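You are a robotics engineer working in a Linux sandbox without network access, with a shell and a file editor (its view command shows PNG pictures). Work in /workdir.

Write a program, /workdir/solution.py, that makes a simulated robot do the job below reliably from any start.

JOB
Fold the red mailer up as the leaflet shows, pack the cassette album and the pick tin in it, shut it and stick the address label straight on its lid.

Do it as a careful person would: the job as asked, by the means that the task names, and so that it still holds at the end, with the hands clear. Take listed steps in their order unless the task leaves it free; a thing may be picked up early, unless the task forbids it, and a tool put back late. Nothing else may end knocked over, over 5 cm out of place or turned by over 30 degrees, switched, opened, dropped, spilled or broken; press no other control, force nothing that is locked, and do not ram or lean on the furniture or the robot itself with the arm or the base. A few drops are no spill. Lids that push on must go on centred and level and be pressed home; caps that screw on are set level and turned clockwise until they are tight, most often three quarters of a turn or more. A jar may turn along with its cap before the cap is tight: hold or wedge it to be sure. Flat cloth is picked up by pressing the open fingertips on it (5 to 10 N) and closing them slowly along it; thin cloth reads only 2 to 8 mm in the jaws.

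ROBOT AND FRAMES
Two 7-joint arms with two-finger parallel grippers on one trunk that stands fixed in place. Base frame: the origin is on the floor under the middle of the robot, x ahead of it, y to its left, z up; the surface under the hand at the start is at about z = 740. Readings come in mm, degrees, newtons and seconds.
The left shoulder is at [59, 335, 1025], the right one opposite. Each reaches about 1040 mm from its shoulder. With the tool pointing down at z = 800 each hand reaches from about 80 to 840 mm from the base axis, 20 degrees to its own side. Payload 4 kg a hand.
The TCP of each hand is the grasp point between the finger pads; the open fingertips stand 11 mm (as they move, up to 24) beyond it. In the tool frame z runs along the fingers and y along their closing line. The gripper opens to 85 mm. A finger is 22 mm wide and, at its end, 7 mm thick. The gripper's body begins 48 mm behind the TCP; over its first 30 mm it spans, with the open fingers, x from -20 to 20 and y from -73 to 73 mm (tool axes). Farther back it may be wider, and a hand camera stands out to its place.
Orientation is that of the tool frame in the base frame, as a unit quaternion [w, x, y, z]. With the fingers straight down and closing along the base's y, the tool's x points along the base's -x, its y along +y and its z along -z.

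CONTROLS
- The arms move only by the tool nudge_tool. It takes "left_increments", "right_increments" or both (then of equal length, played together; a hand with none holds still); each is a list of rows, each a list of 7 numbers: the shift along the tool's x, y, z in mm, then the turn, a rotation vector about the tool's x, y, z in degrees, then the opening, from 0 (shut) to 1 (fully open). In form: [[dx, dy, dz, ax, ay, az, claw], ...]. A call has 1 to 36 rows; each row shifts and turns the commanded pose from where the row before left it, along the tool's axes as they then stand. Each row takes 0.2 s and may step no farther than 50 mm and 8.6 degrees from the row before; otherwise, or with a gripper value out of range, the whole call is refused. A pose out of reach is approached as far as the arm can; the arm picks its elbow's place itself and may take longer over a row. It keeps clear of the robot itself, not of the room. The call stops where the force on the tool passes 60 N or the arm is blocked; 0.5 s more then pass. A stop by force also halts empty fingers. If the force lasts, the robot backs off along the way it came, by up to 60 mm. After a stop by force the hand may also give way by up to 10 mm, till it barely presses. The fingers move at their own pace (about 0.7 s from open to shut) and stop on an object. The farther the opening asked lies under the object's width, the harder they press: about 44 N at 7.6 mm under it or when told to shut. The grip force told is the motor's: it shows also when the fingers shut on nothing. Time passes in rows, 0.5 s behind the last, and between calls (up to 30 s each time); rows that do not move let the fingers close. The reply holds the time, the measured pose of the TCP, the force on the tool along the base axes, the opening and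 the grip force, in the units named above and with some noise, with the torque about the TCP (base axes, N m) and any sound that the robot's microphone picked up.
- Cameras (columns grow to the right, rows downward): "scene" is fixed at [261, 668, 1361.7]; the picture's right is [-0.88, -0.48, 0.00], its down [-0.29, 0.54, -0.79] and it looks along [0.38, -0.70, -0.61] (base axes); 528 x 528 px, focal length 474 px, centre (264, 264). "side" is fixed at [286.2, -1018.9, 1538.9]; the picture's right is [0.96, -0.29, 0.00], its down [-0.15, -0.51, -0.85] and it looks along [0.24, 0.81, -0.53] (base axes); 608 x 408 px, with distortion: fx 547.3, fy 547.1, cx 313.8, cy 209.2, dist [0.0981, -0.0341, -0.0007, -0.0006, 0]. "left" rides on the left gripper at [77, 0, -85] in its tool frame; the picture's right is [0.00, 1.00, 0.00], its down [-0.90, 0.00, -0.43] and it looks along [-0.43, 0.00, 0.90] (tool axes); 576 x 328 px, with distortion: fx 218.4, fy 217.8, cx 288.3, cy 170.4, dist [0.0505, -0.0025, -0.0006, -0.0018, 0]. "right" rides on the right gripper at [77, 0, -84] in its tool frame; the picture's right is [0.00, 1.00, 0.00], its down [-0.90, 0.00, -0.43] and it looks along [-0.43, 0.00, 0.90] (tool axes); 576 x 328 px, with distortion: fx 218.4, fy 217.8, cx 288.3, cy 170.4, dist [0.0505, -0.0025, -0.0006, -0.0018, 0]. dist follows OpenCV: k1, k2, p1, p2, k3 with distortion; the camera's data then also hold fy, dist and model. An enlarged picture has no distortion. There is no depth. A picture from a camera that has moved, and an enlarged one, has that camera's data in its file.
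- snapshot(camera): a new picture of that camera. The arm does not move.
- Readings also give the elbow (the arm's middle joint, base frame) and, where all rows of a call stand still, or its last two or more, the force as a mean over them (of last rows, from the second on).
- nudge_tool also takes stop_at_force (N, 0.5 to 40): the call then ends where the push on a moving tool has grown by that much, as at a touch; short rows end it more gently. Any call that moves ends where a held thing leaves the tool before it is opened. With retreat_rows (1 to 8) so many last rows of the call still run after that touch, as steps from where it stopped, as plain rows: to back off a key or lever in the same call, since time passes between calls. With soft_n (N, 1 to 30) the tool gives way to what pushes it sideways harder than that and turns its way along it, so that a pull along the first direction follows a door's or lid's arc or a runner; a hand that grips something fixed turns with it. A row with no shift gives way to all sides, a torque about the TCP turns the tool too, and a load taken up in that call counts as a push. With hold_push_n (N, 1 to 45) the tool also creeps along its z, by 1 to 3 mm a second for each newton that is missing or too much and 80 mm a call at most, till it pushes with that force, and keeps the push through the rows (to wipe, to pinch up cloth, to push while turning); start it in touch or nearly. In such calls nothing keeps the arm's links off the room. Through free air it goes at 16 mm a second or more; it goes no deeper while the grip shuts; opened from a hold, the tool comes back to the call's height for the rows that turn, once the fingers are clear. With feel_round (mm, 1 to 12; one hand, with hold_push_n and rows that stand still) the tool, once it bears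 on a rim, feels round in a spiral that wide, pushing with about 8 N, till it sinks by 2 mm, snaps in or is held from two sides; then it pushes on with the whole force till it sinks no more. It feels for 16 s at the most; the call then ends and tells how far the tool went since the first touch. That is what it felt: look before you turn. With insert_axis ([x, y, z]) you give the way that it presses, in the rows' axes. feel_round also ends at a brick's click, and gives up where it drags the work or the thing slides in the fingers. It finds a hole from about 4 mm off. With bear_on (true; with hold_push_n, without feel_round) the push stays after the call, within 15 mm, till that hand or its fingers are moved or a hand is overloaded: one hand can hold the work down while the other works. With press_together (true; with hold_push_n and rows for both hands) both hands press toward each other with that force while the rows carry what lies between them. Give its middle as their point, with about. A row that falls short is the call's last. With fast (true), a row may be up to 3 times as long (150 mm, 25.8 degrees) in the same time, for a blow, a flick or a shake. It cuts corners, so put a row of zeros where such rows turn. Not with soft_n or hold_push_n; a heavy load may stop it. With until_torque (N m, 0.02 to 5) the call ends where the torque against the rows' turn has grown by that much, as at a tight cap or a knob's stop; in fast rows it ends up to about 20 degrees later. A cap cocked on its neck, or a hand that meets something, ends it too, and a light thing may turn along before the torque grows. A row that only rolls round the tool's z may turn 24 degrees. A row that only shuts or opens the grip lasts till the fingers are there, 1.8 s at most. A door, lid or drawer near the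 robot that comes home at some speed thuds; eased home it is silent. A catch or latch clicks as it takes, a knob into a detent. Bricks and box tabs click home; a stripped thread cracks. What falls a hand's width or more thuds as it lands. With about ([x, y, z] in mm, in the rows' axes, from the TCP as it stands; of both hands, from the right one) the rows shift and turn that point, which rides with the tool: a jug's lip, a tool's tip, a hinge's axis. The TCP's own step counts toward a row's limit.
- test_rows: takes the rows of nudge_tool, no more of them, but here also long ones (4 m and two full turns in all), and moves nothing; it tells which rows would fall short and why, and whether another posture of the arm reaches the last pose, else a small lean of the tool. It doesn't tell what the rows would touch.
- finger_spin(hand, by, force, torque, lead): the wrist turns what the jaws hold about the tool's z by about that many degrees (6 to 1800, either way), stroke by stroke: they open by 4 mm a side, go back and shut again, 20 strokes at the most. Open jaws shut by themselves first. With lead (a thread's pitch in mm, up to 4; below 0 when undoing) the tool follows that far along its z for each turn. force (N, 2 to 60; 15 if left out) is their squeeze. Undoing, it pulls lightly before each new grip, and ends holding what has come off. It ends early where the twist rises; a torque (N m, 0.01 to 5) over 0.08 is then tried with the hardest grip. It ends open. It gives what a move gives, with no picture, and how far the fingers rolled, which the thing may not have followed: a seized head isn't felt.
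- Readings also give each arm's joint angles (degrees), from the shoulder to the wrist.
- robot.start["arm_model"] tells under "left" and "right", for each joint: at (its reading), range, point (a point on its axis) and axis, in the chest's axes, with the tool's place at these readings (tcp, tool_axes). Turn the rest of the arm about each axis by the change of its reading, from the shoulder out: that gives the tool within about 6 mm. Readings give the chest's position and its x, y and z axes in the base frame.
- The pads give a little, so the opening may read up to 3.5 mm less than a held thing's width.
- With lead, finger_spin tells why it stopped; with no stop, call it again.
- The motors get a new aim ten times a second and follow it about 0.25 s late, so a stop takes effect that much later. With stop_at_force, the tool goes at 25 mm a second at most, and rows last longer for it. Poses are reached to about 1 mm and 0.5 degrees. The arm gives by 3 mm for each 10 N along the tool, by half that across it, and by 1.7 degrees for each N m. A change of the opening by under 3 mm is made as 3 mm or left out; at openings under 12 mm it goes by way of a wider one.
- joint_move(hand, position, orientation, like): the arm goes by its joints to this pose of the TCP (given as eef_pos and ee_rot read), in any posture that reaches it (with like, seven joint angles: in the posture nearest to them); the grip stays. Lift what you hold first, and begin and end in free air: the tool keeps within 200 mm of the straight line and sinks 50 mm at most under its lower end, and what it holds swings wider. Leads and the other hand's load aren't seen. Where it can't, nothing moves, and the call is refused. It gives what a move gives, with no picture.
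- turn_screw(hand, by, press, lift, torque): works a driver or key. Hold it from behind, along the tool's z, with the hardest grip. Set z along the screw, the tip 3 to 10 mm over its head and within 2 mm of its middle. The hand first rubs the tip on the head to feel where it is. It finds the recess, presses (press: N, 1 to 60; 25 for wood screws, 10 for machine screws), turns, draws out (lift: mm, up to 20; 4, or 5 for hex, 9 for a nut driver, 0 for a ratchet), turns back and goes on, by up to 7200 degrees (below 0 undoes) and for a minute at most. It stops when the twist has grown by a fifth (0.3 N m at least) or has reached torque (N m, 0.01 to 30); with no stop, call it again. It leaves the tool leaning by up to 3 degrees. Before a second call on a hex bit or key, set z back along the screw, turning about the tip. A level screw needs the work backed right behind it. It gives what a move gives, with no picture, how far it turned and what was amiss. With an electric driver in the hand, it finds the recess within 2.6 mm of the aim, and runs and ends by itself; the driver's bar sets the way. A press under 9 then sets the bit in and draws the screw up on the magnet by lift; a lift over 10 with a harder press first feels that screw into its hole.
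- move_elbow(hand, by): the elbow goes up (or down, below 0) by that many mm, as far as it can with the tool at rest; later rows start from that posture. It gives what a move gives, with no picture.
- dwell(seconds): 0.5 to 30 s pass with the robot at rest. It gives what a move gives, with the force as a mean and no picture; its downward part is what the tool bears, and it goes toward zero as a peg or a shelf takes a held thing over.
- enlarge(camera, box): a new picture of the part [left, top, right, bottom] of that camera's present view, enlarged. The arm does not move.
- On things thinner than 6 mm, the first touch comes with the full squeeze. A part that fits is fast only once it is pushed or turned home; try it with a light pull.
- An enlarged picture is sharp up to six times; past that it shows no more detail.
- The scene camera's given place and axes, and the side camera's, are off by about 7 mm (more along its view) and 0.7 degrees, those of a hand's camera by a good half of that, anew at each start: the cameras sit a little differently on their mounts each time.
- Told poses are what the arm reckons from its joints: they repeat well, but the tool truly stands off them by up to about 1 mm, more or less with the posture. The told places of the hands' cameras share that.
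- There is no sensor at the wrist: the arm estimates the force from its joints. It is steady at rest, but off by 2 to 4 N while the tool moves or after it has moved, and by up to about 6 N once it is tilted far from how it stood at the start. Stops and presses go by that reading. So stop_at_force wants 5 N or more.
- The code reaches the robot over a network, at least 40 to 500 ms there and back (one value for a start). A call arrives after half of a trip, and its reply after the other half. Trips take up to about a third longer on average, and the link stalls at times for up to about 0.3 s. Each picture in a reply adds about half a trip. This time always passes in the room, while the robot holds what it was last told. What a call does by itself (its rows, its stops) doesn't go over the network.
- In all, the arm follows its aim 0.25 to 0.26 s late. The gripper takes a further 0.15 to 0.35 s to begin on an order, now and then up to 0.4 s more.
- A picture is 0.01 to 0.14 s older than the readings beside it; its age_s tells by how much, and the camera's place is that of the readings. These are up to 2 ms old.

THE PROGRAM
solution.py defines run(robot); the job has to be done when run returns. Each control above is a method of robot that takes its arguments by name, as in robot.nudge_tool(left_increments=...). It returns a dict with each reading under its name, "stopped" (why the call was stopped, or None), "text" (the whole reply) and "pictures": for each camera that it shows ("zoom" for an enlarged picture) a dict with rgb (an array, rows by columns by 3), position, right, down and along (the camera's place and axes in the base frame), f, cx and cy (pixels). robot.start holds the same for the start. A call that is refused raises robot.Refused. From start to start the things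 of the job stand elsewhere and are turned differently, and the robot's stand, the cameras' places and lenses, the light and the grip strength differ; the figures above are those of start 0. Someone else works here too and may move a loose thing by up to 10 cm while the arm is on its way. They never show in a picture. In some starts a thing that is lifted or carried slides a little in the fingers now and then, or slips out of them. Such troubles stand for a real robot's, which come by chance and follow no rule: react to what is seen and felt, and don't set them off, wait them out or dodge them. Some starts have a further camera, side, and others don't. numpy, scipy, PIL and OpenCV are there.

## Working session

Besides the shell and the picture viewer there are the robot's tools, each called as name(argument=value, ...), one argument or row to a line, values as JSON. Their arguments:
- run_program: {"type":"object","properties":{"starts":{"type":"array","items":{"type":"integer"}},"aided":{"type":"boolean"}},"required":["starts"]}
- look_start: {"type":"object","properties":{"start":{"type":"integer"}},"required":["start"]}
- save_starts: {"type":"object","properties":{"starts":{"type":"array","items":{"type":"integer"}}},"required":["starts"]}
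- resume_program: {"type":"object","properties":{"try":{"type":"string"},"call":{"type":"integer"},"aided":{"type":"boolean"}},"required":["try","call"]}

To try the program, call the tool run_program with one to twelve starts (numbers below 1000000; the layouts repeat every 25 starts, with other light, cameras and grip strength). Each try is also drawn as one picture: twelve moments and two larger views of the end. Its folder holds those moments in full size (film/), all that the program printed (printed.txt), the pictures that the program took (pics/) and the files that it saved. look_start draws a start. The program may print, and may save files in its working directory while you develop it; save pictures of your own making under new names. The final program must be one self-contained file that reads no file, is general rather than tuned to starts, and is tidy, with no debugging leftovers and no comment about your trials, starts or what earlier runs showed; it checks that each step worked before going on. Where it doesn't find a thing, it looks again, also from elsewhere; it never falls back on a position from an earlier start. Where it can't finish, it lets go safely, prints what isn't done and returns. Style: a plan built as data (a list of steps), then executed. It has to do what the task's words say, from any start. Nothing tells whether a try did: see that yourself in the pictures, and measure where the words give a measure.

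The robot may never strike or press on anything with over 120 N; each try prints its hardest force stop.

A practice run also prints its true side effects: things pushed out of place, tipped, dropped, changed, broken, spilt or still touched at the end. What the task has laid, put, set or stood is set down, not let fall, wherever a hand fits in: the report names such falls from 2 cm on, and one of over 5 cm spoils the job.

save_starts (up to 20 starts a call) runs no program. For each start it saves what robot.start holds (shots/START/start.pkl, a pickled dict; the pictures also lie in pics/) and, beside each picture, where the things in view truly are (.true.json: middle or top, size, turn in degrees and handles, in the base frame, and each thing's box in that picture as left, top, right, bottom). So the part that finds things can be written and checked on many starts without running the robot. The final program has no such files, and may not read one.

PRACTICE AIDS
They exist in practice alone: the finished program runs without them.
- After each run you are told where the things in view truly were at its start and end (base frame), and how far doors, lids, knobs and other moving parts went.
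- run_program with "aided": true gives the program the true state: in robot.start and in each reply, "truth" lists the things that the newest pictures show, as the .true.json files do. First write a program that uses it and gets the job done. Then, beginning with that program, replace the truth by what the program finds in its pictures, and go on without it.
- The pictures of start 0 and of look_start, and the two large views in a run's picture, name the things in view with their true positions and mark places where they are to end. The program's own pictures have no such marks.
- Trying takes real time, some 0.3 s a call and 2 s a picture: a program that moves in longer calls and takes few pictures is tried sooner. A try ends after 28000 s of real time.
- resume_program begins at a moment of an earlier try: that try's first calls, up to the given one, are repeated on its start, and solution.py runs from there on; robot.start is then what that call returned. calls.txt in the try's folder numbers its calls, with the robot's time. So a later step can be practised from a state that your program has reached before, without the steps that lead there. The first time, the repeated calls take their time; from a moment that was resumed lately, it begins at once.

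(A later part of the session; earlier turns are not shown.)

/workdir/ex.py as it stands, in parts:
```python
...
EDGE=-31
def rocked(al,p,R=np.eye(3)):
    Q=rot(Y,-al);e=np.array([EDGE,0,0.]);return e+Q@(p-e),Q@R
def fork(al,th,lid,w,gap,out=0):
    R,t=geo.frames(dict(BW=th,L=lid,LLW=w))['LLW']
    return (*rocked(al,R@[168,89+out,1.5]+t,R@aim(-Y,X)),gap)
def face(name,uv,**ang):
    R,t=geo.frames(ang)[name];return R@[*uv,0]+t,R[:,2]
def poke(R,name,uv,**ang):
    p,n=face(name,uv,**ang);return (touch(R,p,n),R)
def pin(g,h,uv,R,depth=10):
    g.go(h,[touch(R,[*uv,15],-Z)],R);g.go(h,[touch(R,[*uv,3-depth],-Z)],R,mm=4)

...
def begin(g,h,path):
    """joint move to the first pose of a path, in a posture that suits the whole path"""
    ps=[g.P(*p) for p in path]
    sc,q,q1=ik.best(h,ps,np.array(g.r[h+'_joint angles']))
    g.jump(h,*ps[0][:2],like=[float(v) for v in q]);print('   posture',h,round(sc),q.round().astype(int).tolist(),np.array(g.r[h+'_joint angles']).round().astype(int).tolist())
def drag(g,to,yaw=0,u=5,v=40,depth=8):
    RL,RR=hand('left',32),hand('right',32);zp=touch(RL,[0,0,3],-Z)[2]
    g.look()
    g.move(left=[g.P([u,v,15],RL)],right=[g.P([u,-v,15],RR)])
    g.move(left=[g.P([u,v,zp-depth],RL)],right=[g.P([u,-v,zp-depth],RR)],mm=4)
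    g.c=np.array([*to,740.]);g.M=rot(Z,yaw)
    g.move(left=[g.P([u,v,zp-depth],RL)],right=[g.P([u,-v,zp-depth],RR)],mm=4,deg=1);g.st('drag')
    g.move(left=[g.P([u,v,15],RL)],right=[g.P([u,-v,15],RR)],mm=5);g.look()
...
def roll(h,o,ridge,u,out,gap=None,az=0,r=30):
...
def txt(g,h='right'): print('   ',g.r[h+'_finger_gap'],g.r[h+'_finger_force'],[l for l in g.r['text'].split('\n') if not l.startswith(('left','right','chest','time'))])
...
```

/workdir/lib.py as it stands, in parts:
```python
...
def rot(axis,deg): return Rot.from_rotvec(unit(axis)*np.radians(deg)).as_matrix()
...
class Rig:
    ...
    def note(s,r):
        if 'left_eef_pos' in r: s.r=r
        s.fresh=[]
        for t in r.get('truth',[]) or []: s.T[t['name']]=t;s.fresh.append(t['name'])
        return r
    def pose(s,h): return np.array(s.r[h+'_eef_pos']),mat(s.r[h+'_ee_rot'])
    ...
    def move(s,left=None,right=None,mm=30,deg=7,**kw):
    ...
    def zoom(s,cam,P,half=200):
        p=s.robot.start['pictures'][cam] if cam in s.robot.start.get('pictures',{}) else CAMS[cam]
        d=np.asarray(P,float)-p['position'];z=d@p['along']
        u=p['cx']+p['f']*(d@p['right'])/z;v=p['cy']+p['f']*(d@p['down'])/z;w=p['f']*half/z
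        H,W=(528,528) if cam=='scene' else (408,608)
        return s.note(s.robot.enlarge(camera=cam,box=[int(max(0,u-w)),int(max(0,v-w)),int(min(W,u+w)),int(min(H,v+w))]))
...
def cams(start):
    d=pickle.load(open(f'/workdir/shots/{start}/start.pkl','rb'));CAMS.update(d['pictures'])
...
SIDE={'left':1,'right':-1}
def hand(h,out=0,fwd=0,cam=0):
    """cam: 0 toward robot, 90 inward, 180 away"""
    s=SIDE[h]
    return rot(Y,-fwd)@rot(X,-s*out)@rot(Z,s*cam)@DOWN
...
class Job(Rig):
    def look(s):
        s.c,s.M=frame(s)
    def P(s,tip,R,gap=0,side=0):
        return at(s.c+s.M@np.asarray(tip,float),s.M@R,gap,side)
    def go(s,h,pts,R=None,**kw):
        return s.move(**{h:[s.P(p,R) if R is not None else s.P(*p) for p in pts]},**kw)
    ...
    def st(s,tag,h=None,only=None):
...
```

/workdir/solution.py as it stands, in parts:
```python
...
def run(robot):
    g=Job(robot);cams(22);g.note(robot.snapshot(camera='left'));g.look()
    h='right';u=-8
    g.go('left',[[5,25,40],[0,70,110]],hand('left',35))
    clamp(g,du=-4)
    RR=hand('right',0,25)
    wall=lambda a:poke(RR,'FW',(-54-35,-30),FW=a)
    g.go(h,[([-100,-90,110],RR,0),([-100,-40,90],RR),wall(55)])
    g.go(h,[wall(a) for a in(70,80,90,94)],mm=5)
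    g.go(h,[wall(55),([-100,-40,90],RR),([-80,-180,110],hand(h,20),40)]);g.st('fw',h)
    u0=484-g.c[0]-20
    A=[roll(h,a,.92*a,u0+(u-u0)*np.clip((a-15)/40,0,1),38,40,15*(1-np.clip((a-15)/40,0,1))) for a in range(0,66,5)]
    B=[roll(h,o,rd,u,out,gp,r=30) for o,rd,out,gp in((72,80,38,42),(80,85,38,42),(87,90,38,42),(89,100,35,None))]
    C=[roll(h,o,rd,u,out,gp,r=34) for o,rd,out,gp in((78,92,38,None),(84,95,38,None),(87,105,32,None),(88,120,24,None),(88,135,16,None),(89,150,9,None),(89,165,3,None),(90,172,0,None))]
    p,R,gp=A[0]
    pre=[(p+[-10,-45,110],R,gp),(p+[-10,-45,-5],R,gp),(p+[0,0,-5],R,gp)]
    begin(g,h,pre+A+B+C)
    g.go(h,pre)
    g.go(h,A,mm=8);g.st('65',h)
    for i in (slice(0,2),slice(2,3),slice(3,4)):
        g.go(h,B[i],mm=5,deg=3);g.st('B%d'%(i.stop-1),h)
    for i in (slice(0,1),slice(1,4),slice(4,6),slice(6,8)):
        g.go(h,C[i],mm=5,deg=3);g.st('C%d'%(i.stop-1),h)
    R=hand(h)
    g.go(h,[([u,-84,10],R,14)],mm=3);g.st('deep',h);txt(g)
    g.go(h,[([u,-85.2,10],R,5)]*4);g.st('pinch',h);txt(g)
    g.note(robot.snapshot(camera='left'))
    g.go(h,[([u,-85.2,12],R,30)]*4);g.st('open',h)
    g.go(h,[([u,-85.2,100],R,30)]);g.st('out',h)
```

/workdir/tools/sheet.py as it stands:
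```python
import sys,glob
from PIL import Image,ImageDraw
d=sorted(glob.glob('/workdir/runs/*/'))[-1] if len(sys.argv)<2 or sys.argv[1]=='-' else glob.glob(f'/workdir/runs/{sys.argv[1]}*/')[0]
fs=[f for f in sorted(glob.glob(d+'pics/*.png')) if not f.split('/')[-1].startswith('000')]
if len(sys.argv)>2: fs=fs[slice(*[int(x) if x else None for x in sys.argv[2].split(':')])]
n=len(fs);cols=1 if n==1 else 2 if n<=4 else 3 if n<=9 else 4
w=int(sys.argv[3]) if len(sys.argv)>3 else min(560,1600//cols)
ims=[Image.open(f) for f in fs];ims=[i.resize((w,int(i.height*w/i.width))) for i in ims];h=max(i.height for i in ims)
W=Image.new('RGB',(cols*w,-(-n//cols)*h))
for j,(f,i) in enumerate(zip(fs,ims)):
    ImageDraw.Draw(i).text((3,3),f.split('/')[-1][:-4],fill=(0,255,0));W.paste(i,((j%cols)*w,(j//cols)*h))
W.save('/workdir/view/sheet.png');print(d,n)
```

resume_program(
  try="runs/023_start22",
  call=61,
  aided=true,
)

```text
start 22: the program ran to its end; ended at 266 s after 24 calls; force stops 0; side effects: order box back is still touched; order box left back ear is still touched; picture: runs/030_start22/film.png
truly, at the start (base frame, mm): red mailer middle [633.0, 1.0, 741.0], turned -85.0 degrees; cassette album middle [741.0, 218.0, 774.0], turned -69.0 degrees; red mailer inside top [637.0, 2.0, 743.0], turned -85.0 degrees; pick tin middle [746.0, 333.0, 750.0], turned -102.0 degrees; address label middle [728.0, -198.0, 816.0], turned -106.0 degrees; red mailer left inner wall middle [619.0, 172.0, 741.0], turned to 0.0 degrees (shut 90.0, open 0.0); red mailer left front ear middle [546.0, 103.0, 741.0], turned to -0.0 degrees (shut 90.0, open 0.0); red mailer left wall top middle [621.0, 144.0, 741.0], turned to 0.0 degrees (shut 90.0, open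 0.0); red mailer left outer wall middle [624.0, 115.0, 741.0], turned to -0.0 degrees (shut 90.0, open 0.0); red mailer left back ear middle [702.0, 116.0, 741.0], turned to 0.0 degrees (shut 90.0, open 0.0); red mailer right front ear middle [565.0, -113.0, 741.0], turned to -0.0 degrees (shut 90.0, open 0.0); red mailer front wall middle [555.0, -5.0, 741.0], turned to 0.0 degrees (shut 90.0, open 0.0); red mailer right wall top middle [646.0, -141.0, 741.0], turned to 0.0 degrees (shut 90.0, open 0.0); red mailer right outer wall middle [643.0, -112.0, 741.0], turned to -0.0 degrees (shut 90.0, open 0.0); red mailer right inner wall middle [648.0, -169.0, 741.0], turned to 0.0 degrees (shut 90.0, open 0.0); red mailer left lid wing middle [783.0, 110.0, 741.0], turned to 0.0 degrees (shut 90.0, open 0.0)
truly, at the end (base frame, mm): red mailer middle [507.0, 4.0, 742.0], turned -90.0 degrees; cassette album middle [741.0, 218.0, 774.0], turned -69.0 degrees; red mailer inside top [511.0, 4.0, 743.0], turned -90.0 degrees; pick tin middle [746.0, 333.0, 750.0], turned -102.0 degrees; address label middle [728.0, -198.0, 816.0], turned -106.0 degrees; red mailer left back ear middle [560.0, 112.0, 766.0], turned to 1.1 degrees (shut 90.0, open 0.0); red mailer right inner wall middle [508.0, -107.0, 811.0], turned to 10.6 degrees (shut 90.0, open 0.0); red mailer left outer wall middle [506.0, 118.0, 742.0], turned to 0.8 degrees (shut 90.0, open 0.0); red mailer right lid wing middle [561.0, -91.0, 846.0], turned to 1.3 degrees (shut 90.0, open 0.0); red mailer left wall top middle [506.0, 147.0, 742.0], turned to -0.0 degrees (shut 90.0, open 0.0); red mailer left lid wing middle [559.0, 99.0, 846.0], turned to 3.7 degrees (shut 90.0, open 0.0); red mailer right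 wall top middle [508.0, -116.0, 785.0], turned to 49.4 degrees (shut 90.0, open 0.0); red mailer back wall middle [561.0, 4.0, 767.0], turned to 90.2 degrees (shut 90.0, open 0.0); red mailer left inner wall middle [506.0, 175.0, 743.0], turned to -0.0 degrees (shut 90.0, open 0.0); red mailer right front ear middle [474.0, -83.0, 768.0], turned to 85.9 degrees (shut 90.0, open 0.0); red mailer right outer wall middle [508.0, -101.0, 761.0], turned to 50.9 degrees (shut 90.0, open 0.0)
truly, parts that move: red mailer left inner wall turns from 90 (shut) to 0 (open) degrees: 0 at the start, 0 to 0 on the way, -0 at the end; red mailer left front ear turns from 90 (shut) to 0 (open) degrees: -0 at the start, -12.3 to -0 on the way, -0.2 at the end; red mailer left wall top turns from 90 (shut) to 0 (open) degrees: 0 at the start, 0 to 0 on the way, -0 at the end; red mailer left outer wall turns from 90 (shut) to 0 (open) degrees: -0 at the start, -0 to 2.1 on the way, 0.8 at the end; red mailer left back ear turns from 90 (shut) to 0 (open) degrees: 0 at the start, -0.2 to 1.8 on the way, 1.1 at the end; red mailer right front ear turns from 90 (shut) to 0 (open) degrees: -0 at the start, -12.3 to 145.9 on the way, 85.9 at the end; red mailer front wall turns from 90 (shut) to 0 (open) degrees: 0 at the start, -0.4 to 140.5 on the way, 83.9 at the end; red mailer right wall top turns from 90 (shut) to 0 (open) degrees: 0 at the start, 0 to 88.4 on the way, 49.4 at the end
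   posture left 28 [-49, 86, -71, 89, 16, 46, 90] [-49, 86, -71, 89, 16, 47, 90]
224 clamp box[504, 0, 742] 1 0 | BW=90 LLW=4 RBE=76 RFE=78 RLW=1 | l[49.2 71.9 17.2] F[-0.4  2.5 20.5] e11  
232 fw box[505, 0, 742] 1 0 | BW=90 FW=84 LLW=4 RFE=78 | r[ -80.2 -180.2  110. ] F[-0.8 -0.6  1. ] e0  
   posture right 23 [-65, 75, -84, 120, 60, 43, 123] [-65, 74, -83, 120, 58, 42, 125]
244 65 box[507, 6, 746] 0 3 | BW=92 LBE=2 LLW=4 LOW=2 RBE=88 RFE=84 RIW=9 RLW=1 ROW=62 RWT=11 | r[  -8.3 -115.7   70.6] F[ -3.8 -12.5   5.1] e5  
247 B1 box[507, 6, 742] 0 0 | BW=90 LBE=1 LLW=4 LOW=1 RBE=90 RFE=90 RIW=7 RLW=1 ROW=90 RWT=13 | r[ -8.8 -83.   53.8] F[-0.6 -4.4  2.4] e1  
249 B2 box[507, 6, 741] 0 0 | BW=90 LBE=1 LLW=4 LOW=1 RBE=90 RFE=90 RIW=10 RLW=1 ROW=90 RWT=31 | r[ -8.1 -73.5  50.2] F[-1.6 -5.7  7.1] e2  
250 B3 box[507, 6, 741] 0 0 | BW=90 LBE=1 LLW=4 LOW=1 RBE=90 RFE=90 RIW=9 RLW=1 ROW=90 RWT=43 | r[ -7.9 -72.1  45.3] F[-0.3 -1.7  8.7] e4  
252 C0 box[507, 6, 742] 0 0 | BW=90 LBE=2 LLW=4 LOW=1 RBE=90 RFE=90 RIW=5 RLW=1 ROW=90 RWT=31 | r[ -7.7 -80.7  50.8] F[-1.7 -2.6  1. ] e1  
255 C3 box[507, 6, 741] 0 0 | BW=90 LBE=2 LLW=4 LOW=1 RBE=89 RFE=89 RIW=6 RLW=1 ROW=88 RWT=62 | r[ -8.1 -71.3  37.2] F[0.2 0.3 7.1] e4  
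257 C5 box[507, 6, 741] 0 0 | BW=90 LBE=2 LLW=4 LOW=1 RBE=89 RFE=89 RIW=11 RLW=1 ROW=88 RWT=73 | r[ -7.7 -75.5  28.7] F[0.7 1.1 6.8] e5  
258 C7 box[507, 6, 741] 0 0 | BW=90 LBE=2 LLW=4 LOW=1 RBE=89 RFE=89 RIW=15 RLW=1 ROW=87 RWT=81 | r[ -7.8 -80.1  26.5] F[-2.   1.   9.7] e7  
260 deep box[507, 4, 741] 0 0 | BW=90 LBE=1 LLW=4 LOW=1 RBE=89 RFE=89 RIW=26 RLW=1 ROW=86 RWT=86 | r[ -7.5 -80.3  16.5] F[1.1 3.5 7.4] e6  
    35.3 3.5 []
262 pinch box[507, 4, 741] 0 0 | BW=90 LBE=1 LLW=4 LOW=1 RBE=89 RFE=89 RIW=25 RLW=1 ROW=86 RWT=87 | r[ -7.6 -80.8  16. ] F[1.4 4.2 6.9] e6  
    35.3 2.9 []
264 open box[507, 4, 741] 0 0 | BW=90 LBE=1 LLW=4 LOW=1 RBE=89 RFE=89 RIW=22 RLW=1 ROW=86 RWT=88 | r[ -7.5 -83.3  17.1] F[-0.4  2.   5.3] e4  
266 out box[507, 4, 742] 0 0 | BW=90 LBE=1 LLW=4 LOW=1 RFE=86 RIW=11 RLW=1 ROW=51 RWT=49 | r[ -8.2 -84.7 100.4] F[ 0.4 -0.7 -0.1] e1
```

```bash
cd /workdir && python3 tools/sheet.py - -1: 900; ls runs/030_start22/film | head -20
```

```text
/workdir/runs/030_start22/ 1
00_0s.png
01_13s.png
02_26s.png
03_42s.png
04_54s.png
05_99s.png
06_146s.png
07_172s.png
08_193s.png
09_216s.png
10_244s.png
11_266s.png
```

View /workdir/view/sheet.png

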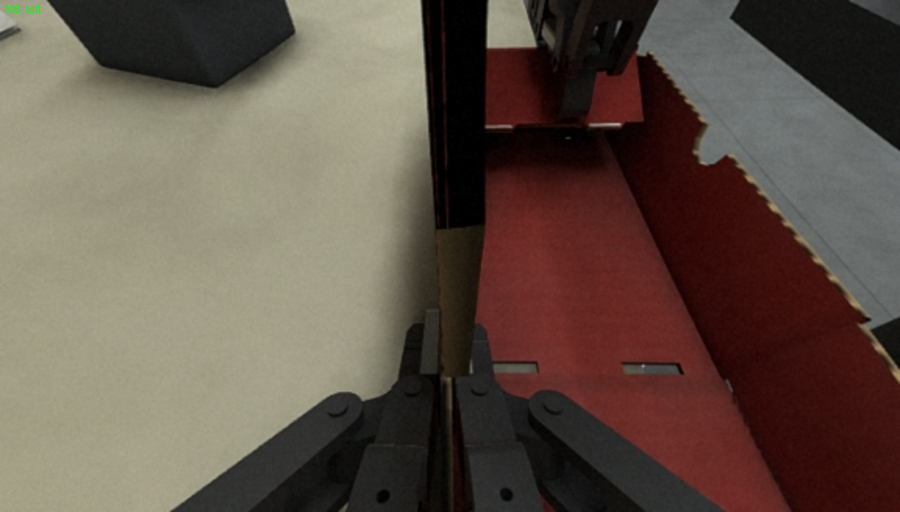

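```bash
cd /workdir && sed -n 62,75p runs/030_start22/calls.txt; cat >> ex.py <<'E'
def ears(g,h,fw=84,bw=90,top=162,hold=10):
    s=SIDE[h];n=h[0].upper();RE=hand(h,40)
    fe=lambda a:poke(RE,n+'FE',(-70,s*117),**{'FW':fw,n+'FE':a})
    be=lambda a:poke(RE,n+'BE',(70,s*117),**{'BW':bw,n+'BE':a})
    begin(g,h,[([-100,s*140,80],RE,0),fe(-30),fe(140),be(-30),be(140)])
    g.go(h,[([-100,s*125,30],RE,0)])
    g.go(h,[fe(a) for a in np.linspace(-30,top,17)],mm=10);g.st('ear',h)
    g.note(g.robot.dwell(seconds=hold))
    g.go(h,[fe(a) for a in range(130,49,-20)]+[([-30,s*165,30],RE),([95,s*165,30],RE)])
    g.go(h,[be(a) for a in np.linspace(-30,top,17)],mm=10);g.st('ear',h)
    g.note(g.robot.dwell(seconds=hold))
    g.go(h,[be(a) for a in range(130,49,-20)]+[([20,s*170,80],RE)]);g.st('off',h)
def nudge(g,h):
    s=SIDE[h];RR=hand(h,0,25)
    wall=lambda a:poke(RR,'FW',(-54-35,s*30),FW=a)
    g.go(h,[([-100,s*120,110],RR,0),([-100,s*40,90],RR),wall(55)])
    g.go(h,[wall(a) for a in(70,80,90,94)],mm=5)
    g.go(h,[wall(55),([-100,s*40,90],RR),([-80,s*180,110],hand(h,20),40)]);g.st('fw',h)
E
python3 - <<'E'
s=open('/workdir/solution.py').read()
a=s.index("    g.go('left',[[5");b=s.index("    u0=")
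s=s[:a]+'''    ears(g,h);nudge(g,h);g.look()
'''+s[b:]
s=s.replace("g.go(h,A,mm=8);g.st('65',h)","g.go(h,A[:7],mm=8);g.st('30',h);g.go(h,A[7:],mm=8);g.st('65',h)")
open('/workdir/solution.py','w').write(s)
E
```

```text
62 211.0 s snapshot
63 213.2 s nudge_tool
64 216.5 s joint_move
65 218.5 s nudge_tool
66 221.3 s nudge_tool
67 224.4 s nudge_tool
68 227.4 s nudge_tool
69 229.6 s nudge_tool
70 232.5 s nudge_tool
71 235.4 s joint_move
72 237.6 s nudge_tool
73 244.3 s nudge_tool
74 247.2 s nudge_tool
75 248.7 s nudge_tool
```

resume_program(
  try="runs/030_start22",
  call=70,
  aided=true,
)

```text
start 22: the program ran to its end; ended at 319 s after 29 calls; force stops 0; side effects: order box back is still touched; order box left back ear is still touched; picture: runs/031_start22/film.png
truly, at the start (base frame, mm): red mailer middle [633.0, 1.0, 741.0], turned -85.0 degrees; cassette album middle [741.0, 218.0, 774.0], turned -69.0 degrees; red mailer inside top [637.0, 2.0, 743.0], turned -85.0 degrees; pick tin middle [746.0, 333.0, 750.0], turned -102.0 degrees; address label middle [728.0, -198.0, 816.0], turned -106.0 degrees; red mailer left inner wall middle [619.0, 172.0, 741.0], turned to 0.0 degrees (shut 90.0, open 0.0); red mailer left front ear middle [546.0, 103.0, 741.0], turned to -0.0 degrees (shut 90.0, open 0.0); red mailer left wall top middle [621.0, 144.0, 741.0], turned to 0.0 degrees (shut 90.0, open 0.0); red mailer left outer wall middle [624.0, 115.0, 741.0], turned to -0.0 degrees (shut 90.0, open 0.0); red mailer left back ear middle [702.0, 116.0, 741.0], turned to 0.0 degrees (shut 90.0, open 0.0); red mailer right front ear middle [565.0, -113.0, 741.0], turned to -0.0 degrees (shut 90.0, open 0.0); red mailer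 front wall middle [555.0, -5.0, 741.0], turned to 0.0 degrees (shut 90.0, open 0.0); red mailer right wall top middle [646.0, -141.0, 741.0], turned to 0.0 degrees (shut 90.0, open 0.0); red mailer right outer wall middle [643.0, -112.0, 741.0], turned to -0.0 degrees (shut 90.0, open 0.0); red mailer right inner wall middle [648.0, -169.0, 741.0], turned to 0.0 degrees (shut 90.0, open 0.0); red mailer left lid wing middle [783.0, 110.0, 741.0], turned to 0.0 degrees (shut 90.0, open 0.0)
truly, at the end (base frame, mm): red mailer middle [505.0, 0.0, 743.0], turned -89.0 degrees; cassette album middle [741.0, 218.0, 774.0], turned -69.0 degrees; red mailer inside top [509.0, 0.0, 744.0], turned -89.0 degrees; pick tin middle [746.0, 333.0, 750.0], turned -102.0 degrees; address label middle [728.0, -198.0, 816.0], turned -106.0 degrees; red mailer left back ear middle [557.0, 109.0, 768.0], turned to 0.6 degrees (shut 90.0, open 0.0); red mailer right inner wall middle [504.0, -107.0, 812.0], turned to 18.1 degrees (shut 90.0, open 0.0); red mailer left outer wall middle [503.0, 114.0, 742.0], turned to 0.7 degrees (shut 90.0, open 0.0); red mailer right lid wing middle [560.0, -94.0, 850.0], turned to 1.2 degrees (shut 90.0, open 0.0); red mailer left wall top middle [503.0, 143.0, 743.0], turned to 0.0 degrees (shut 90.0, open 0.0); red mailer left lid wing middle [557.0, 96.0, 848.0], turned to 3.8 degrees (shut 90.0, open 0.0); red mailer right wall top middle [505.0, -120.0, 787.0], turned to 50.0 degrees (shut 90.0, open 0.0); red mailer back wall middle [559.0, 1.0, 770.0], turned to 88.2 degrees (shut 90.0, open 0.0); red mailer right front ear middle [472.0, -86.0, 769.0], turned to 88.0 degrees (shut 90.0, open 0.0); red mailer left inner wall middle [503.0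, 171.0, 743.0], turned to -0.0 degrees (shut 90.0, open 0.0); red mailer right back ear middle [537.0, -82.0, 769.0], turned to 95.2 degrees (shut 90.0, open 0.0)
truly, parts that move: red mailer left inner wall turns from 90 (shut) to 0 (open) degrees: 0 at the start, 0 to 0 on the way, -0 at the end; red mailer left front ear turns from 90 (shut) to 0 (open) degrees: -0 at the start, -0.2 to -0 on the way, -0.2 at the end; red mailer left wall top turns from 90 (shut) to 0 (open) degrees: 0 at the start, 0 to 0 on the way, 0 at the end; red mailer left outer wall turns from 90 (shut) to 0 (open) degrees: -0 at the start, -0 to 2.6 on the way, 0.7 at the end; red mailer left back ear turns from 90 (shut) to 0 (open) degrees: 0 at the start, -0.2 to 1.4 on the way, 0.6 at the end; red mailer right front ear turns from 90 (shut) to 0 (open) degrees: -0 at the start, -0 to 156.7 on the way, 88 at the end; red mailer front wall turns from 90 (shut) to 0 (open) degrees: 0 at the start, 0 to 92.2 on the way, 83.9 at the end; red mailer right wall top turns from 90 (shut) to 0 (open) degrees: 0 at the start, 0 to 93.5 on the way, 50 at the end
   posture right 22 [-50, 72, -81, 123, 56, 37, 125] [-50, 71, -80, 123, 56, 36, 125]
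241 ear box[504, 0, 742] 1 0 | BW=90 FW=78 LLW=4 RBE=76 RFE=157 | r[-33.7 -58.4  20.3] F[ 0.4 -1.   1.7] e1  
261 ear box[505, 0, 742] 1 0 | BW=90 LLW=4 RBE=160 RFE=93 | r[ 30.  -58.9  17.6] F[-1.3 -1.3  0.7] e1  
275 off box[505, -1, 742] 1 0 | BW=90 LLW=4 | r[  19.3 -169.5   79.6] F[ 0.2 -0.2  1.8] e1  
283 fw box[505, -1, 742] 1 0 | BW=90 FW=84 LLW=4 RFE=93 | r[ -80.9 -180.   110. ] F[ 0.6 -0.4 -0.1] e1  
   posture right 23 [-65, 73, -82, 120, 57, 41, 126] [-64, 73, -81, 120, 56, 41, 126]
293 30 box[506, -1, 744] 1 3 | BW=93 LLW=4 RFE=93 RIW=8 ROW=34 RWT=9 | r[ -31.  -180.6   37.3] F[-1.1 -2.1 -0.5] e0  
296 65 box[506, 5, 747] 0 3 | BW=92 LBE=1 LLW=4 LOW=3 RBE=96 RFE=93 RIW=6 RLW=1 ROW=66 RWT=7 | r[  -7.4 -117.8   70.8] F[ -3.  -14.1   5.6] e7  
299 B1 box[507, 4, 741] 0 0 | BW=90 LBE=1 LLW=4 LOW=1 RBE=95 RFE=93 RIW=8 RLW=1 ROW=91 RWT=12 | r[ -7.9 -83.7  53.9] F[-1.5 -3.2  4.2] e2  
301 B2 box[507, 4, 741] 0 0 | BW=90 LBE=1 LLW=4 LOW=1 RBE=96 RFE=93 RIW=10 RLW=1 ROW=91 RWT=33 | r[ -7.7 -74.9  49.9] F[-1.4 -3.7  7.2] e2  
302 B3 box[507, 4, 741] 0 0 | BW=90 LBE=1 LLW=4 LOW=1 RBE=96 RFE=93 RIW=9 RLW=1 ROW=91 RWT=43 | r[ -6.9 -73.2  44.8] F[-0.5 -2.2  7.9] e3  
304 C0 box[507, 4, 742] 0 0 | BW=90 LBE=1 LLW=4 LOW=1 RBE=96 RFE=93 RIW=4 RLW=1 ROW=91 RWT=31 | r[ -7.6 -81.5  50.1] F[-0.2 -3.   1.7] e2  
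307 C3 box[507, 4, 741] 0 0 | BW=90 LBE=1 LLW=4 LOW=1 RBE=96 RFE=93 RIW=7 RLW=1 ROW=88 RWT=68 | r[ -7.2 -71.2  36.8] F[ 0.9 -1.3  7.2] e4  
309 C5 box[507, 4, 741] 0 0 | BW=90 LBE=1 LLW=4 LOW=1 RBE=96 RFE=94 RIW=5 RLW=1 ROW=80 RWT=94 | r[ -6.9 -77.7  29. ] F[-1.3 -2.2  9.5] e5  
310 C7 box[507, 4, 741] 0 0 | BW=90 LBE=1 LLW=4 LOW=1 RBE=96 RFE=97 RIW=11 RLW=1 ROW=81 RWT=91 | r[ -6.8 -81.3  25.2] F[1.8 0.3 8.7] e5  
312 deep box[507, 4, 741] 0 0 | BW=90 LBE=1 LLW=4 LOW=1 RBE=96 RFE=98 RIW=32 RLW=1 ROW=82 RWT=79 | r[ -6.7 -79.8  18.3] F[ 0.5  3.  11. ] e8  
    40.7 5.1 []
314 pinch box[507, 4, 741] 0 0 | BW=90 LBE=1 LLW=4 LOW=1 RBE=96 RFE=91 RIW=38 RLW=1 ROW=80 RWT=78 | r[ -6.8 -82.   17.4] F[ 0.4  2.4 10.2] e6  
    40.3 4.6 []
316 open box[507, 4, 741] 0 0 | BW=90 LBE=1 LLW=4 LOW=1 RBE=95 RFE=89 RIW=38 RLW=1 ROW=79 RWT=78 | r[ -6.9 -82.7  17.2] F[1.5 2.1 8.6] e5  
319 out box[505, 0, 743] 1 2 | BW=88 LBE=1 LLW=4 LOW=1 RBE=95 RFE=88 RIW=18 RLW=1 RWT=50 | r[ -8.4 -84.9  99.3] F[-0.4 -0.9 -0.7] e1
```

```bash
cd /workdir && cat runs/020_start22/solution.py; cut -c1-200 runs/020_start22/printed.txt; cat runs/018_start22/solution.py | head -30; head -12 runs/018_start22/calls.txt
```

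```text
import sys;sys.path[:0]=['/workdir','/workdir/tools']
from lib import *
import geo
EDGE=-31
def rocked(al,p,R=np.eye(3)):
    Q=rot(Y,-al);e=np.array([EDGE,0,0.]);return e+Q@(p-e),Q@R
def fork(al,th,lid,w,gap,out=0):
    R,t=geo.frames(dict(BW=th,L=lid,LLW=w))['LLW']
    return (*rocked(al,R@[168,89+out,1.5]+t,R@aim(-Y,X)),gap)
def run(robot):
    g=Job(robot);cams(22);g.look()
    RP=hand('right',0,50,0)
    g.move(left=[g.P([60,150,180],hand('left',45))],right=[g.P([-40,-30,70],hand('right',10,10))])
    g.go('right',[[-62,10,25]],RP);g.q('right')
    p,R,_=fork(25,0,0,20,40,60)
    g.hop('left',p+[0,0,50],R,like=[-30,80,-70,70,30,60,0]);g.q('left')
    g.go('left',[fork(25,-4,0,20,40,50)])
    g.go('right',[touch(RP,rocked(a,np.array([-64,10,3]))[0],-Z)+[11,0,0] for a in(0,8,16,25)],RP,mm=3);g.st('rock',['right'])
    g.zoom('scene',g.c+[60,30,40],170)
    g.go('left',[fork(25,-4,0,20,40)],mm=10);g.st('around','left')
    g.go('left',[fork(25,0,0,20,6)]*4,mm=10);g.st('fork','left');print(g.r['left_finger_gap'])
    g.go('right',[[-60,10,25],[3,10,40]],RP);g.st('free')
    g.zoom('scene',g.c+[60,30,40],170)
    A=np.linspace(0,1,9)
    g.move(left=[g.P(*fork(25*(1-a),45*a,-8*a,20,6)) for a in A],right=[g.P(touch(RP,rocked(25*(1-a),np.array([3,10,3]))[0],-Z),RP) for a in A],mm=5,deg=4)
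    g.st('down',['left','right'])
    g.go('right',[touch(RP,[3,10,-10],-Z)],RP,mm=4);g.st('pin',['right'])
    g.zoom('scene',g.c+[60,30,40],170)
    path=lambda th:fork(0,th,-8-12*(th-45)/90,20-20*(th-45)/90,6)
    g.go('left',[path(a) for a in range(50,91,5)],mm=15,deg=5);g.st('90',['left','right'])
    g.go('left',[path(a) for a in range(95,136,5)],mm=15,deg=5);g.st('135',['left','right']);g.q('left')
    g.zoom('scene',g.c+[20,30,60],170)
    g.note(robot.dwell(seconds=30));g.st('held',['left'])
    g.go('left',[fork(0,a,-10,0,6) for a in range(130,79,-10)]);g.st('80',['left'])
    g.go('left',[fork(0,80,-10,0,40)]*3+[fork(0,80,-10,0,40,60)]);g.st('off',['left'])
    g.zoom('scene',g.c+[20,30,60],170)
   q right [35, 66, -49, 122, 114, 88, 23]
   q left [-46, 91, -84, 82, 20, 45, 16]
39 rock box[508, 0, 758] 1 30 |  | r[-51.4  10.4  -3. ] F[-1.4 -3.5  2.1] e1  
42 around box[508, 0, 757] 1 29 |  | l[149.8  88.2  81.7] F[1.9 1.3 1.9] e1  
43 fork box[508, 0, 756] 1 27 | BW=-2 LLW=12 | l[147.3  88.9  89.4] F[ 0.7  2.5 -0.2] e1  
6.3
45 free box[507, -1, 757] 2 24 | L=1 LLW=10 ROW=2 |  
48 down box[509, 0, 748] 1 13 | BW=15 L=9 LLW=15 ROW=1 | l[138.1  88.6  78.2] F[ 4.1  2.  -0.2] e1 r[ 1.4 10.8 16.9] F[-6.  -4.5 13.4] e6  
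50 pin box[511, 0, 741] 1 0 | BW=34 L=9 LLW=19 ROW=1 | r[ 2.8 10.8 10.6] F[-7.  -8.1 22.9] e12  
53 90 box[511, 0, 741] 1 0 | BW=76 L=8 LLW=11 ROW=1 | l[ 67.4  89.3 114.5] F[5.3 0.8 1.1] e1 r[ 3.  10.9 10.6] F[-6.9 -7.9 22.9] e12  
56 135 box[511, 0, 741] 1 0 | BW=119 L=6 LLW=1 | l[-10.7  89.3  96.6] F[2.4 1.7 5. ] e3 r[ 3.  10.9 10.6] F[-6.5 -7.8 22.6] e12  
   q left [-54, 117, -83, 97, 24, 44, 120]
87 held box[511, 0, 741] 1 0 | BW=120 L=5 LLW=1 | l[-10.6  89.5  96.2] F[2.8 2.  4.7] e2  
90 80 box[511, 0, 741] 1 0 | BW=72 L=1 LLW=3 ROW=1 | l[ 84.9  89.5 110.9] F[0.9 0.6 2.5] e1  
93 off box[511, 0, 741] 1 0 | BW=68 L=1 LLW=4 ROW=1 | l[ 84.5 148.7 110.5] F[3.3 1.2 1.6] e1  
import sys;sys.path.insert(0,'/workdir')
from lib import *
def run(robot):
    g=Job(robot);cams(22);g.look()
    RL,RR=hand('left',30),hand('right',30)
    g.move(left=[g.P([5,110,200],RL)],right=[g.P([5,-110,200],RR)],mm=45)
    g.move(left=[g.P([5,50,15],RL)],right=[g.P([5,-50,15],RR)],mm=45)
    for k in range(3):
        g.look()
        g.move(left=[g.P([5,50,15],RL)],right=[g.P([5,-50,15],RR)])
        zp=touch(RL,[0,0,3],-Z)[2]-6
        g.move(left=[g.P([5,50,zp],RL)],right=[g.P([5,-50,zp],RR)],mm=5);g.st('press',['left','right'])
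        g.c=np.array([512,0,740.]);g.M=np.eye(3)
        g.move(left=[g.P([5,50,zp],RL)],right=[g.P([5,-50,zp],RR)],mm=6,deg=1);g.st('drag',['left','right'])
        g.move(left=[g.P([5,50,15],RL)],right=[g.P([5,-50,15],RR)],mm=5)
        if np.linalg.norm(np.array(g.T['red mailer']['centre'][:2])-[512,0])<4: break
    g.look();g.q('left');g.q('right')
    RL=hand('left',35);zp=touch(RL,[0,0,3],-Z)[2]-8
    g.go('right',[[5,-90,120]],RR)
    g.go('left',[[3,25,15]],RL);g.go('left',[[3,25,zp]],RL,mm=4);g.st('pin','left');g.look()
    R=hand('right',0,45,180)
    g.hop('right',[-130,-40,90],R);g.q('right')
    def arc(a,r=33):
        c,s=cs(a);n=np.array([s,0,c])
        return touch(R,np.array([-54,-40,1.5])+r*np.array([-c,0,s])-1.5*n,n)
    g.go('right',[[-130,-40,-30],arc(-20)],R)
    g.go('right',[arc(a) for a in range(-10,131,10)],R,mm=8);g.st('130','right')
    back=[arc(a) for a in range(120,40,-20)]
    g.go('right',back,R);g.st('off','right')
    for top,wait in((130,0),(130,20),(140,0),(145,0)):
1 2.7 s nudge_tool
2 4.6 s nudge_tool
3 6.4 s nudge_tool
4 7.8 s nudge_tool
5 13.0 s nudge_tool
6 14.4 s nudge_tool
7 15.5 s nudge_tool
8 16.9 s nudge_tool
9 18.1 s nudge_tool
10 19.6 s nudge_tool
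11 21.2 s nudge_tool
12 22.2 s nudge_tool
```

```bash
cd /workdir && python3 - <<'E'
s=open('ex.py').read()
s=s.replace("EDGE=-31\n","EDGE=[-20]\n").replace("e=np.array([EDGE,0,0.])","e=np.array([EDGE[0],0,0.])").replace("R@[168,89+out,1.5]","R@[170,92+out,1.5]")
s+='''
def front(g):
    RL=hand('left',35);RR=hand('right',0,25)
    def wall(a):
        if a>=65: return poke(RR,'FW',(-54-35,-18),FW=a)
        return (face('FW',(-104,-18),FW=a)[0]+RR@[11,0,18],RR)
    path=[([-125,-18,90],RR),([-125,-18,-22],RR)]+[wall(a) for a in range(0,161,10)]
    begin(g,'right',path)
    pin(g,'left',(15,20),RL,14);g.look()
    g.go('right',path[1:2]);g.go('right',path[2:],mm=8);g.st('top',['left','right'])
    g.note(g.robot.dwell(seconds=25))
    g.go('right',[wall(a) for a in range(130,49,-20)]+[([-110,-40,90],RR)]);g.st('off')
    g.go('left',[[15,22,20],[15,90,120]],RL);g.look()
def back(g,top=38):
    EDGE[0]=484-g.c[0]
    def rock(a,u=-45,tilt=None,dz=0):
        R=hand('right',0,a+3 if tilt is None else tilt);return (rocked(a,np.array([u,0,3.]))[0]-11*R[:,0]+[0,0,dz],R)
    lead=lambda th,gap:fork(0,th,-8*min(1,th/45),np.interp(th,[45,140],[15,-8]),gap)
    p,R,_=fork(top,0,0,15,60,60)
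    begin(g,'left',[(p+[0,0,40],R,60),fork(top,0,0,15,60)]+[lead(a,6) for a in range(45,156,10)])
    g.go('right',[rock(0,dz=80),rock(0,dz=5)])
    g.go('right',[rock(a) for a in np.linspace(0,top,6)],mm=3,deg=3);g.st('rock','right')
    g.go('left',[fork(top,0,0,15,60,60),fork(top,0,0,15,60)],mm=15)
    g.go('left',[fork(top,0,0,15,a) for a in(45,30,15,8,2,2,2)]);g.st('fork','left');txt(g,'left')
    p,R=rock(top);g.go('right',[(p-R[:,2]*15,R),rock(top,2,top,12),rock(top,2,top,1)],mm=10)
    A=np.linspace(0,1,9)
    g.move(left=[g.P(*fork(top*(1-a),50*a,-8*a,15,6)) for a in A],right=[g.P(*rock(top*(1-a),2,top-8*a)) for a in A]+[g.P(*rock(0,2,top-8,-12))],mm=4,deg=4)
    g.st('pin',['left','right']);g.look()
    g.go('left',[lead(a,6) for a in range(55,111,5)],mm=15,deg=5)
    g.go('left',[lead(110,1)]*4);g.st('110',['left','right'])
    p,R=rock(0,2,top-8);RB=hand('right',20,-20)
    g.go('right',[(p+[0,0,4],R),(p+[-20,0,70],R),([-30,-190,110],hand('right',20,10)),([90,-190,110],RB),([90,-20,110],RB)])
    g.go('left',[lead(a,1) for a in range(115,141,5)],mm=15,deg=5);g.st('140','left')
    wall=lambda a:poke(RB,'BW',(54+38,-10),BW=a)
    g.go('right',[wall(100),wall(120)])
    g.move(right=[g.P(*wall(a)) for a in(132,140,150,160)],left=[g.P(*lead(a,gp)) for a,gp in((140,1),(146,6),(150,8),(153,8))],mm=4,deg=3);g.st('top',['left','right'])
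    g.zoom('side',g.c+[0,0,40],170)
    g.note(g.robot.dwell(seconds=25))
    g.move(right=[g.P(*wall(a)) for a in(150,140,140,140,140)],left=[g.P(*lead(a,gp)) for a,gp in((150,8),(144,6),(144,1),(144,1),(144,1))],mm=4,deg=3)
    g.go('right',[wall(110),([90,-20,110],RB),([90,-200,110],RB)])
    g.go('left',[lead(a,1) for a in range(135,89,-5)],mm=15,deg=5)
    g.go('left',[fork(0,88,-4,0,a) for a in(6,15,30,40)]+[fork(0,88,-4,0,40,70)]);g.st('off');g.look()
'''
open('ex.py','w').write(s)
E
cat > solution.py <<'E'
import sys;sys.path[:0]=['/workdir','/workdir/tools']
from ex import *
def run(robot):
    g=Job(robot);cams(22);g.look()
    drag(g,(497,0),0,u=10,v=50);g.st('drag')
    g.go('right',[[5,-90,120]],hand('right',30))
    front(g)
    back(g)
E
```

```text
(no output)
```

resume_program(
  try="runs/018_start22",
  call=10,
  aided=true,
)

```text
start 22: the program ran to its end; ended at 170 s after 32 calls; force stops 0; side effects: order box on the floor; picture: runs/032_start22/film.png
truly, at the start (base frame, mm): red mailer middle [633.0, 1.0, 741.0], turned -85.0 degrees; cassette album middle [741.0, 218.0, 774.0], turned -69.0 degrees; red mailer inside top [637.0, 2.0, 743.0], turned -85.0 degrees; pick tin middle [746.0, 333.0, 750.0], turned -102.0 degrees; address label middle [728.0, -198.0, 816.0], turned -106.0 degrees; red mailer left inner wall middle [619.0, 172.0, 741.0], turned to 0.0 degrees (shut 90.0, open 0.0); red mailer left front ear middle [546.0, 103.0, 741.0], turned to -0.0 degrees (shut 90.0, open 0.0); red mailer left wall top middle [621.0, 144.0, 741.0], turned to 0.0 degrees (shut 90.0, open 0.0); red mailer left outer wall middle [624.0, 115.0, 741.0], turned to -0.0 degrees (shut 90.0, open 0.0); red mailer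 left back ear middle [702.0, 116.0, 741.0], turned to 0.0 degrees (shut 90.0, open 0.0); red mailer right front ear middle [565.0, -113.0, 741.0], turned to -0.0 degrees (shut 90.0, open 0.0); red mailer front wall middle [555.0, -5.0, 741.0], turned to 0.0 degrees (shut 90.0, open 0.0); red mailer right wall top middle [646.0, -141.0, 741.0], turned to 0.0 degrees (shut 90.0, open 0.0); red mailer right outer wall middle [643.0, -112.0, 741.0], turned to -0.0 degrees (shut 90.0, open 0.0); red mailer right inner wall middle [648.0, -169.0, 741.0], turned to 0.0 degrees (shut 90.0, open 0.0); red mailer left lid wing middle [783.0, 110.0, 741.0], turned to 0.0 degrees (shut 90.0, open 0.0)
truly, at the end (base frame, mm): red mailer middle [373.0, -58.0, 1.0], turned 94.0 degrees; cassette album middle [741.0, 218.0, 774.0], turned -69.0 degrees; red mailer inside top [369.0, -58.0, 3.0], turned 94.0 degrees; pick tin middle [746.0, 333.0, 750.0], turned -102.0 degrees; address label middle [728.0, -198.0, 816.0], turned -106.0 degrees; label feeder middle [779.0, -213.0, 777.0], turned -106.0 degrees
truly, parts that move: red mailer left inner wall turns from 90 (shut) to 0 (open) degrees: 0 at the start, 0 to 0 on the way, 0 at the end; red mailer left front ear turns from 90 (shut) to 0 (open) degrees: -0 at the start, -27.4 to -0 on the way, -12.5 at the end; red mailer left wall top turns from 90 (shut) to 0 (open) degrees: 0 at the start, 0 to 0 on the way, -0 at the end; red mailer left outer wall turns from 90 (shut) to 0 (open) degrees: -0 at the start, -0 to 0.1 on the way, 0 at the end; red mailer left back ear turns from 90 (shut) to 0 (open) degrees: 0 at the start, -4.1 to 0.1 on the way, -4.1 at the end; red mailer right front ear turns from 90 (shut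) to 0 (open) degrees: -0 at the start, -27.4 to -0 on the way, -12.5 at the end; red mailer front wall turns from 90 (shut) to 0 (open) degrees: 0 at the start, 0 to 145.9 on the way, 86.4 at the end; red mailer right wall top turns from 90 (shut) to 0 (open) degrees: 0 at the start, 0 to 0 on the way, 0 at the end
24 drag box[502, -1, 741] 0 0 |  |  
26 drag box[498, 0, 742] 0 0 |  |  
   posture right 20 [16, 52, -72, 120, 83, 74, 50] [17, 50, -70, 120, 82, 71, 50]
46 top box[504, -1, 741] 2 0 | FW=142 LFE=-14 RFE=-14 | l[18.7 18.6  3.9] F[ 1.4  2.7 18.8] e11 r[-25.5 -16.6  22.2] F[-10.3  -3.8  12.3] e7  
74 off box[504, -2, 741] 2 0 | FW=87 LFE=-12 RFE=-12 |  
   posture left 24 [-17, 57, -2, 93, 101, -81, -81] [-18, 58, -3, 93, 102, -80, -81]
96 rock box[494, -1, 754] 1 41 | BW=-1 FW=87 LFE=-12 RFE=-12 | r[-32.4  -0.1  -6.3] F[-0.1 -2.1  4.4] e1  
101 fork box[494, -1, 753] 1 39 | BW=-2 FW=87 LFE=-12 LLW=15 RFE=-12 | l[126.7  91.4 120.7] F[0.8 1.1 1.4] e1  
    3.1 8.5 []
108 pin box[499, 0, 741] 1 0 | BW=39 FW=86 L=9 LFE=-12 LLW=15 RFE=-12 ROW=1 | l[132.4  91.9  86.9] F[ 2.3  2.5 -0.9] e0 r[12.3  0.6  7.4] F[-4.6 -5.6 20.5] e11  
116 110 box[499, 0, 741] 1 0 | BW=106 FW=86 L=-2 LFE=-12 ROW=1 | l[ 24.   92.  113.8] F[ 5.7 -0.2  1.8] e1 r[15.4 -0.1  7.4] F[-4.4 -5.4 20.4] e11  
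125 140 box[489, -3, 742] -2 0 | BW=132 FW=86 LFE=-12 LLW=-5 | l[-28.7  90.8  87.3] F[1.2 2.3 8.9] e4  
130 top box[478, -4, 741] -1 0 | BW=137 FW=86 L=5 LBE=-3 LFE=-12 LLW=4 RBE=-3 | l[-43.5  91.2  63.8] F[2.3 0.7 3.2] e1 r[ 20.7 -10.3  19.9] F[0.7 1.  5.2] e2  
170 off box[373, -58, 1] 184 0 |  |
```

```bash
cd /workdir && sed -n 78,90p runs/031_start22/calls.txt; cat > solution.py <<'E'
import sys;sys.path[:0]=['/workdir','/workdir/tools']
from ex import *
def run(robot):
    g=Job(robot);cams(22);g.note(robot.snapshot(camera='left'));g.look()
    h='right';u=-10
    p0,R0=g.pose('left');p0=p0-[0,0,7]
    def tilt(a):
        Q=g.M@rot(Y,90-a)@g.M.T;e=g.c+g.M@[54,0,-5.5];return (e+Q@(p0-e),Q@R0,0)
    g.move(left=[tilt(80)],mm=3,deg=2);g.st('tilt','left')
    u0=484-g.c[0]-20
    A=[roll(h,a,.92*a,u0+(u-u0)*np.clip((a-15)/40,0,1),38,40,15*(1-np.clip((a-15)/40,0,1))) for a in range(0,66,5)]
    B=[roll(h,o,rd,u,out,gp,r=34) for o,rd,out,gp in((72,70,38,44),(80,80,38,44),(87,90,38,44))]
    C=[roll(h,o,rd,u,out,gp,r=34) for o,rd,out,gp in((88,105,32,None),(88,120,24,None),(88,135,16,None),(89,150,9,None),(89,165,3,None),(90,172,0,None))]
    p,R,gp=A[0]
    pre=[(p+[-10,-45,110],R,gp),(p+[-10,-45,-5],R,gp),(p+[0,0,-5],R,gp)]
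    begin(g,h,pre+A+B+C)
    g.go(h,pre)
    g.go(h,A[:7],mm=8);g.st('30',h);g.go(h,A[7:],mm=8);g.st('65',h)
    g.move(left=[tilt(86)],mm=3,deg=2)
    for i in (slice(0,2),slice(2,3)):
        g.go(h,B[i],mm=5,deg=3);g.st('B%d'%(i.stop-1),h)
    for i in (slice(0,2),slice(2,4),slice(4,6)):
        g.go(h,C[i],mm=5,deg=3);g.st('C%d'%(i.stop-1),h)
    R=hand(h)
    g.go(h,[([u,-84,10],R,14)],mm=3);g.st('deep',h);txt(g)
    g.go(h,[([u,-85.2,10],R,5)]*4);g.st('pinch',h);txt(g)
    g.note(robot.snapshot(camera='left'))
    g.go(h,[([u,-85.2,12],R,30)]*4);g.st('open',h)
    g.go(h,[([u,-85.2,100],R,30)]);g.st('out',h)
E
```

```text
78 271.4 s dwell
79 274.6 s nudge_tool
80 278.1 s nudge_tool
81 280.3 s nudge_tool
82 283.4 s nudge_tool
83 286.4 s joint_move
84 289.4 s nudge_tool
85 292.8 s nudge_tool
86 296.4 s nudge_tool
87 299.4 s nudge_tool
88 300.8 s nudge_tool
89 302.5 s nudge_tool
90 303.9 s nudge_tool
```

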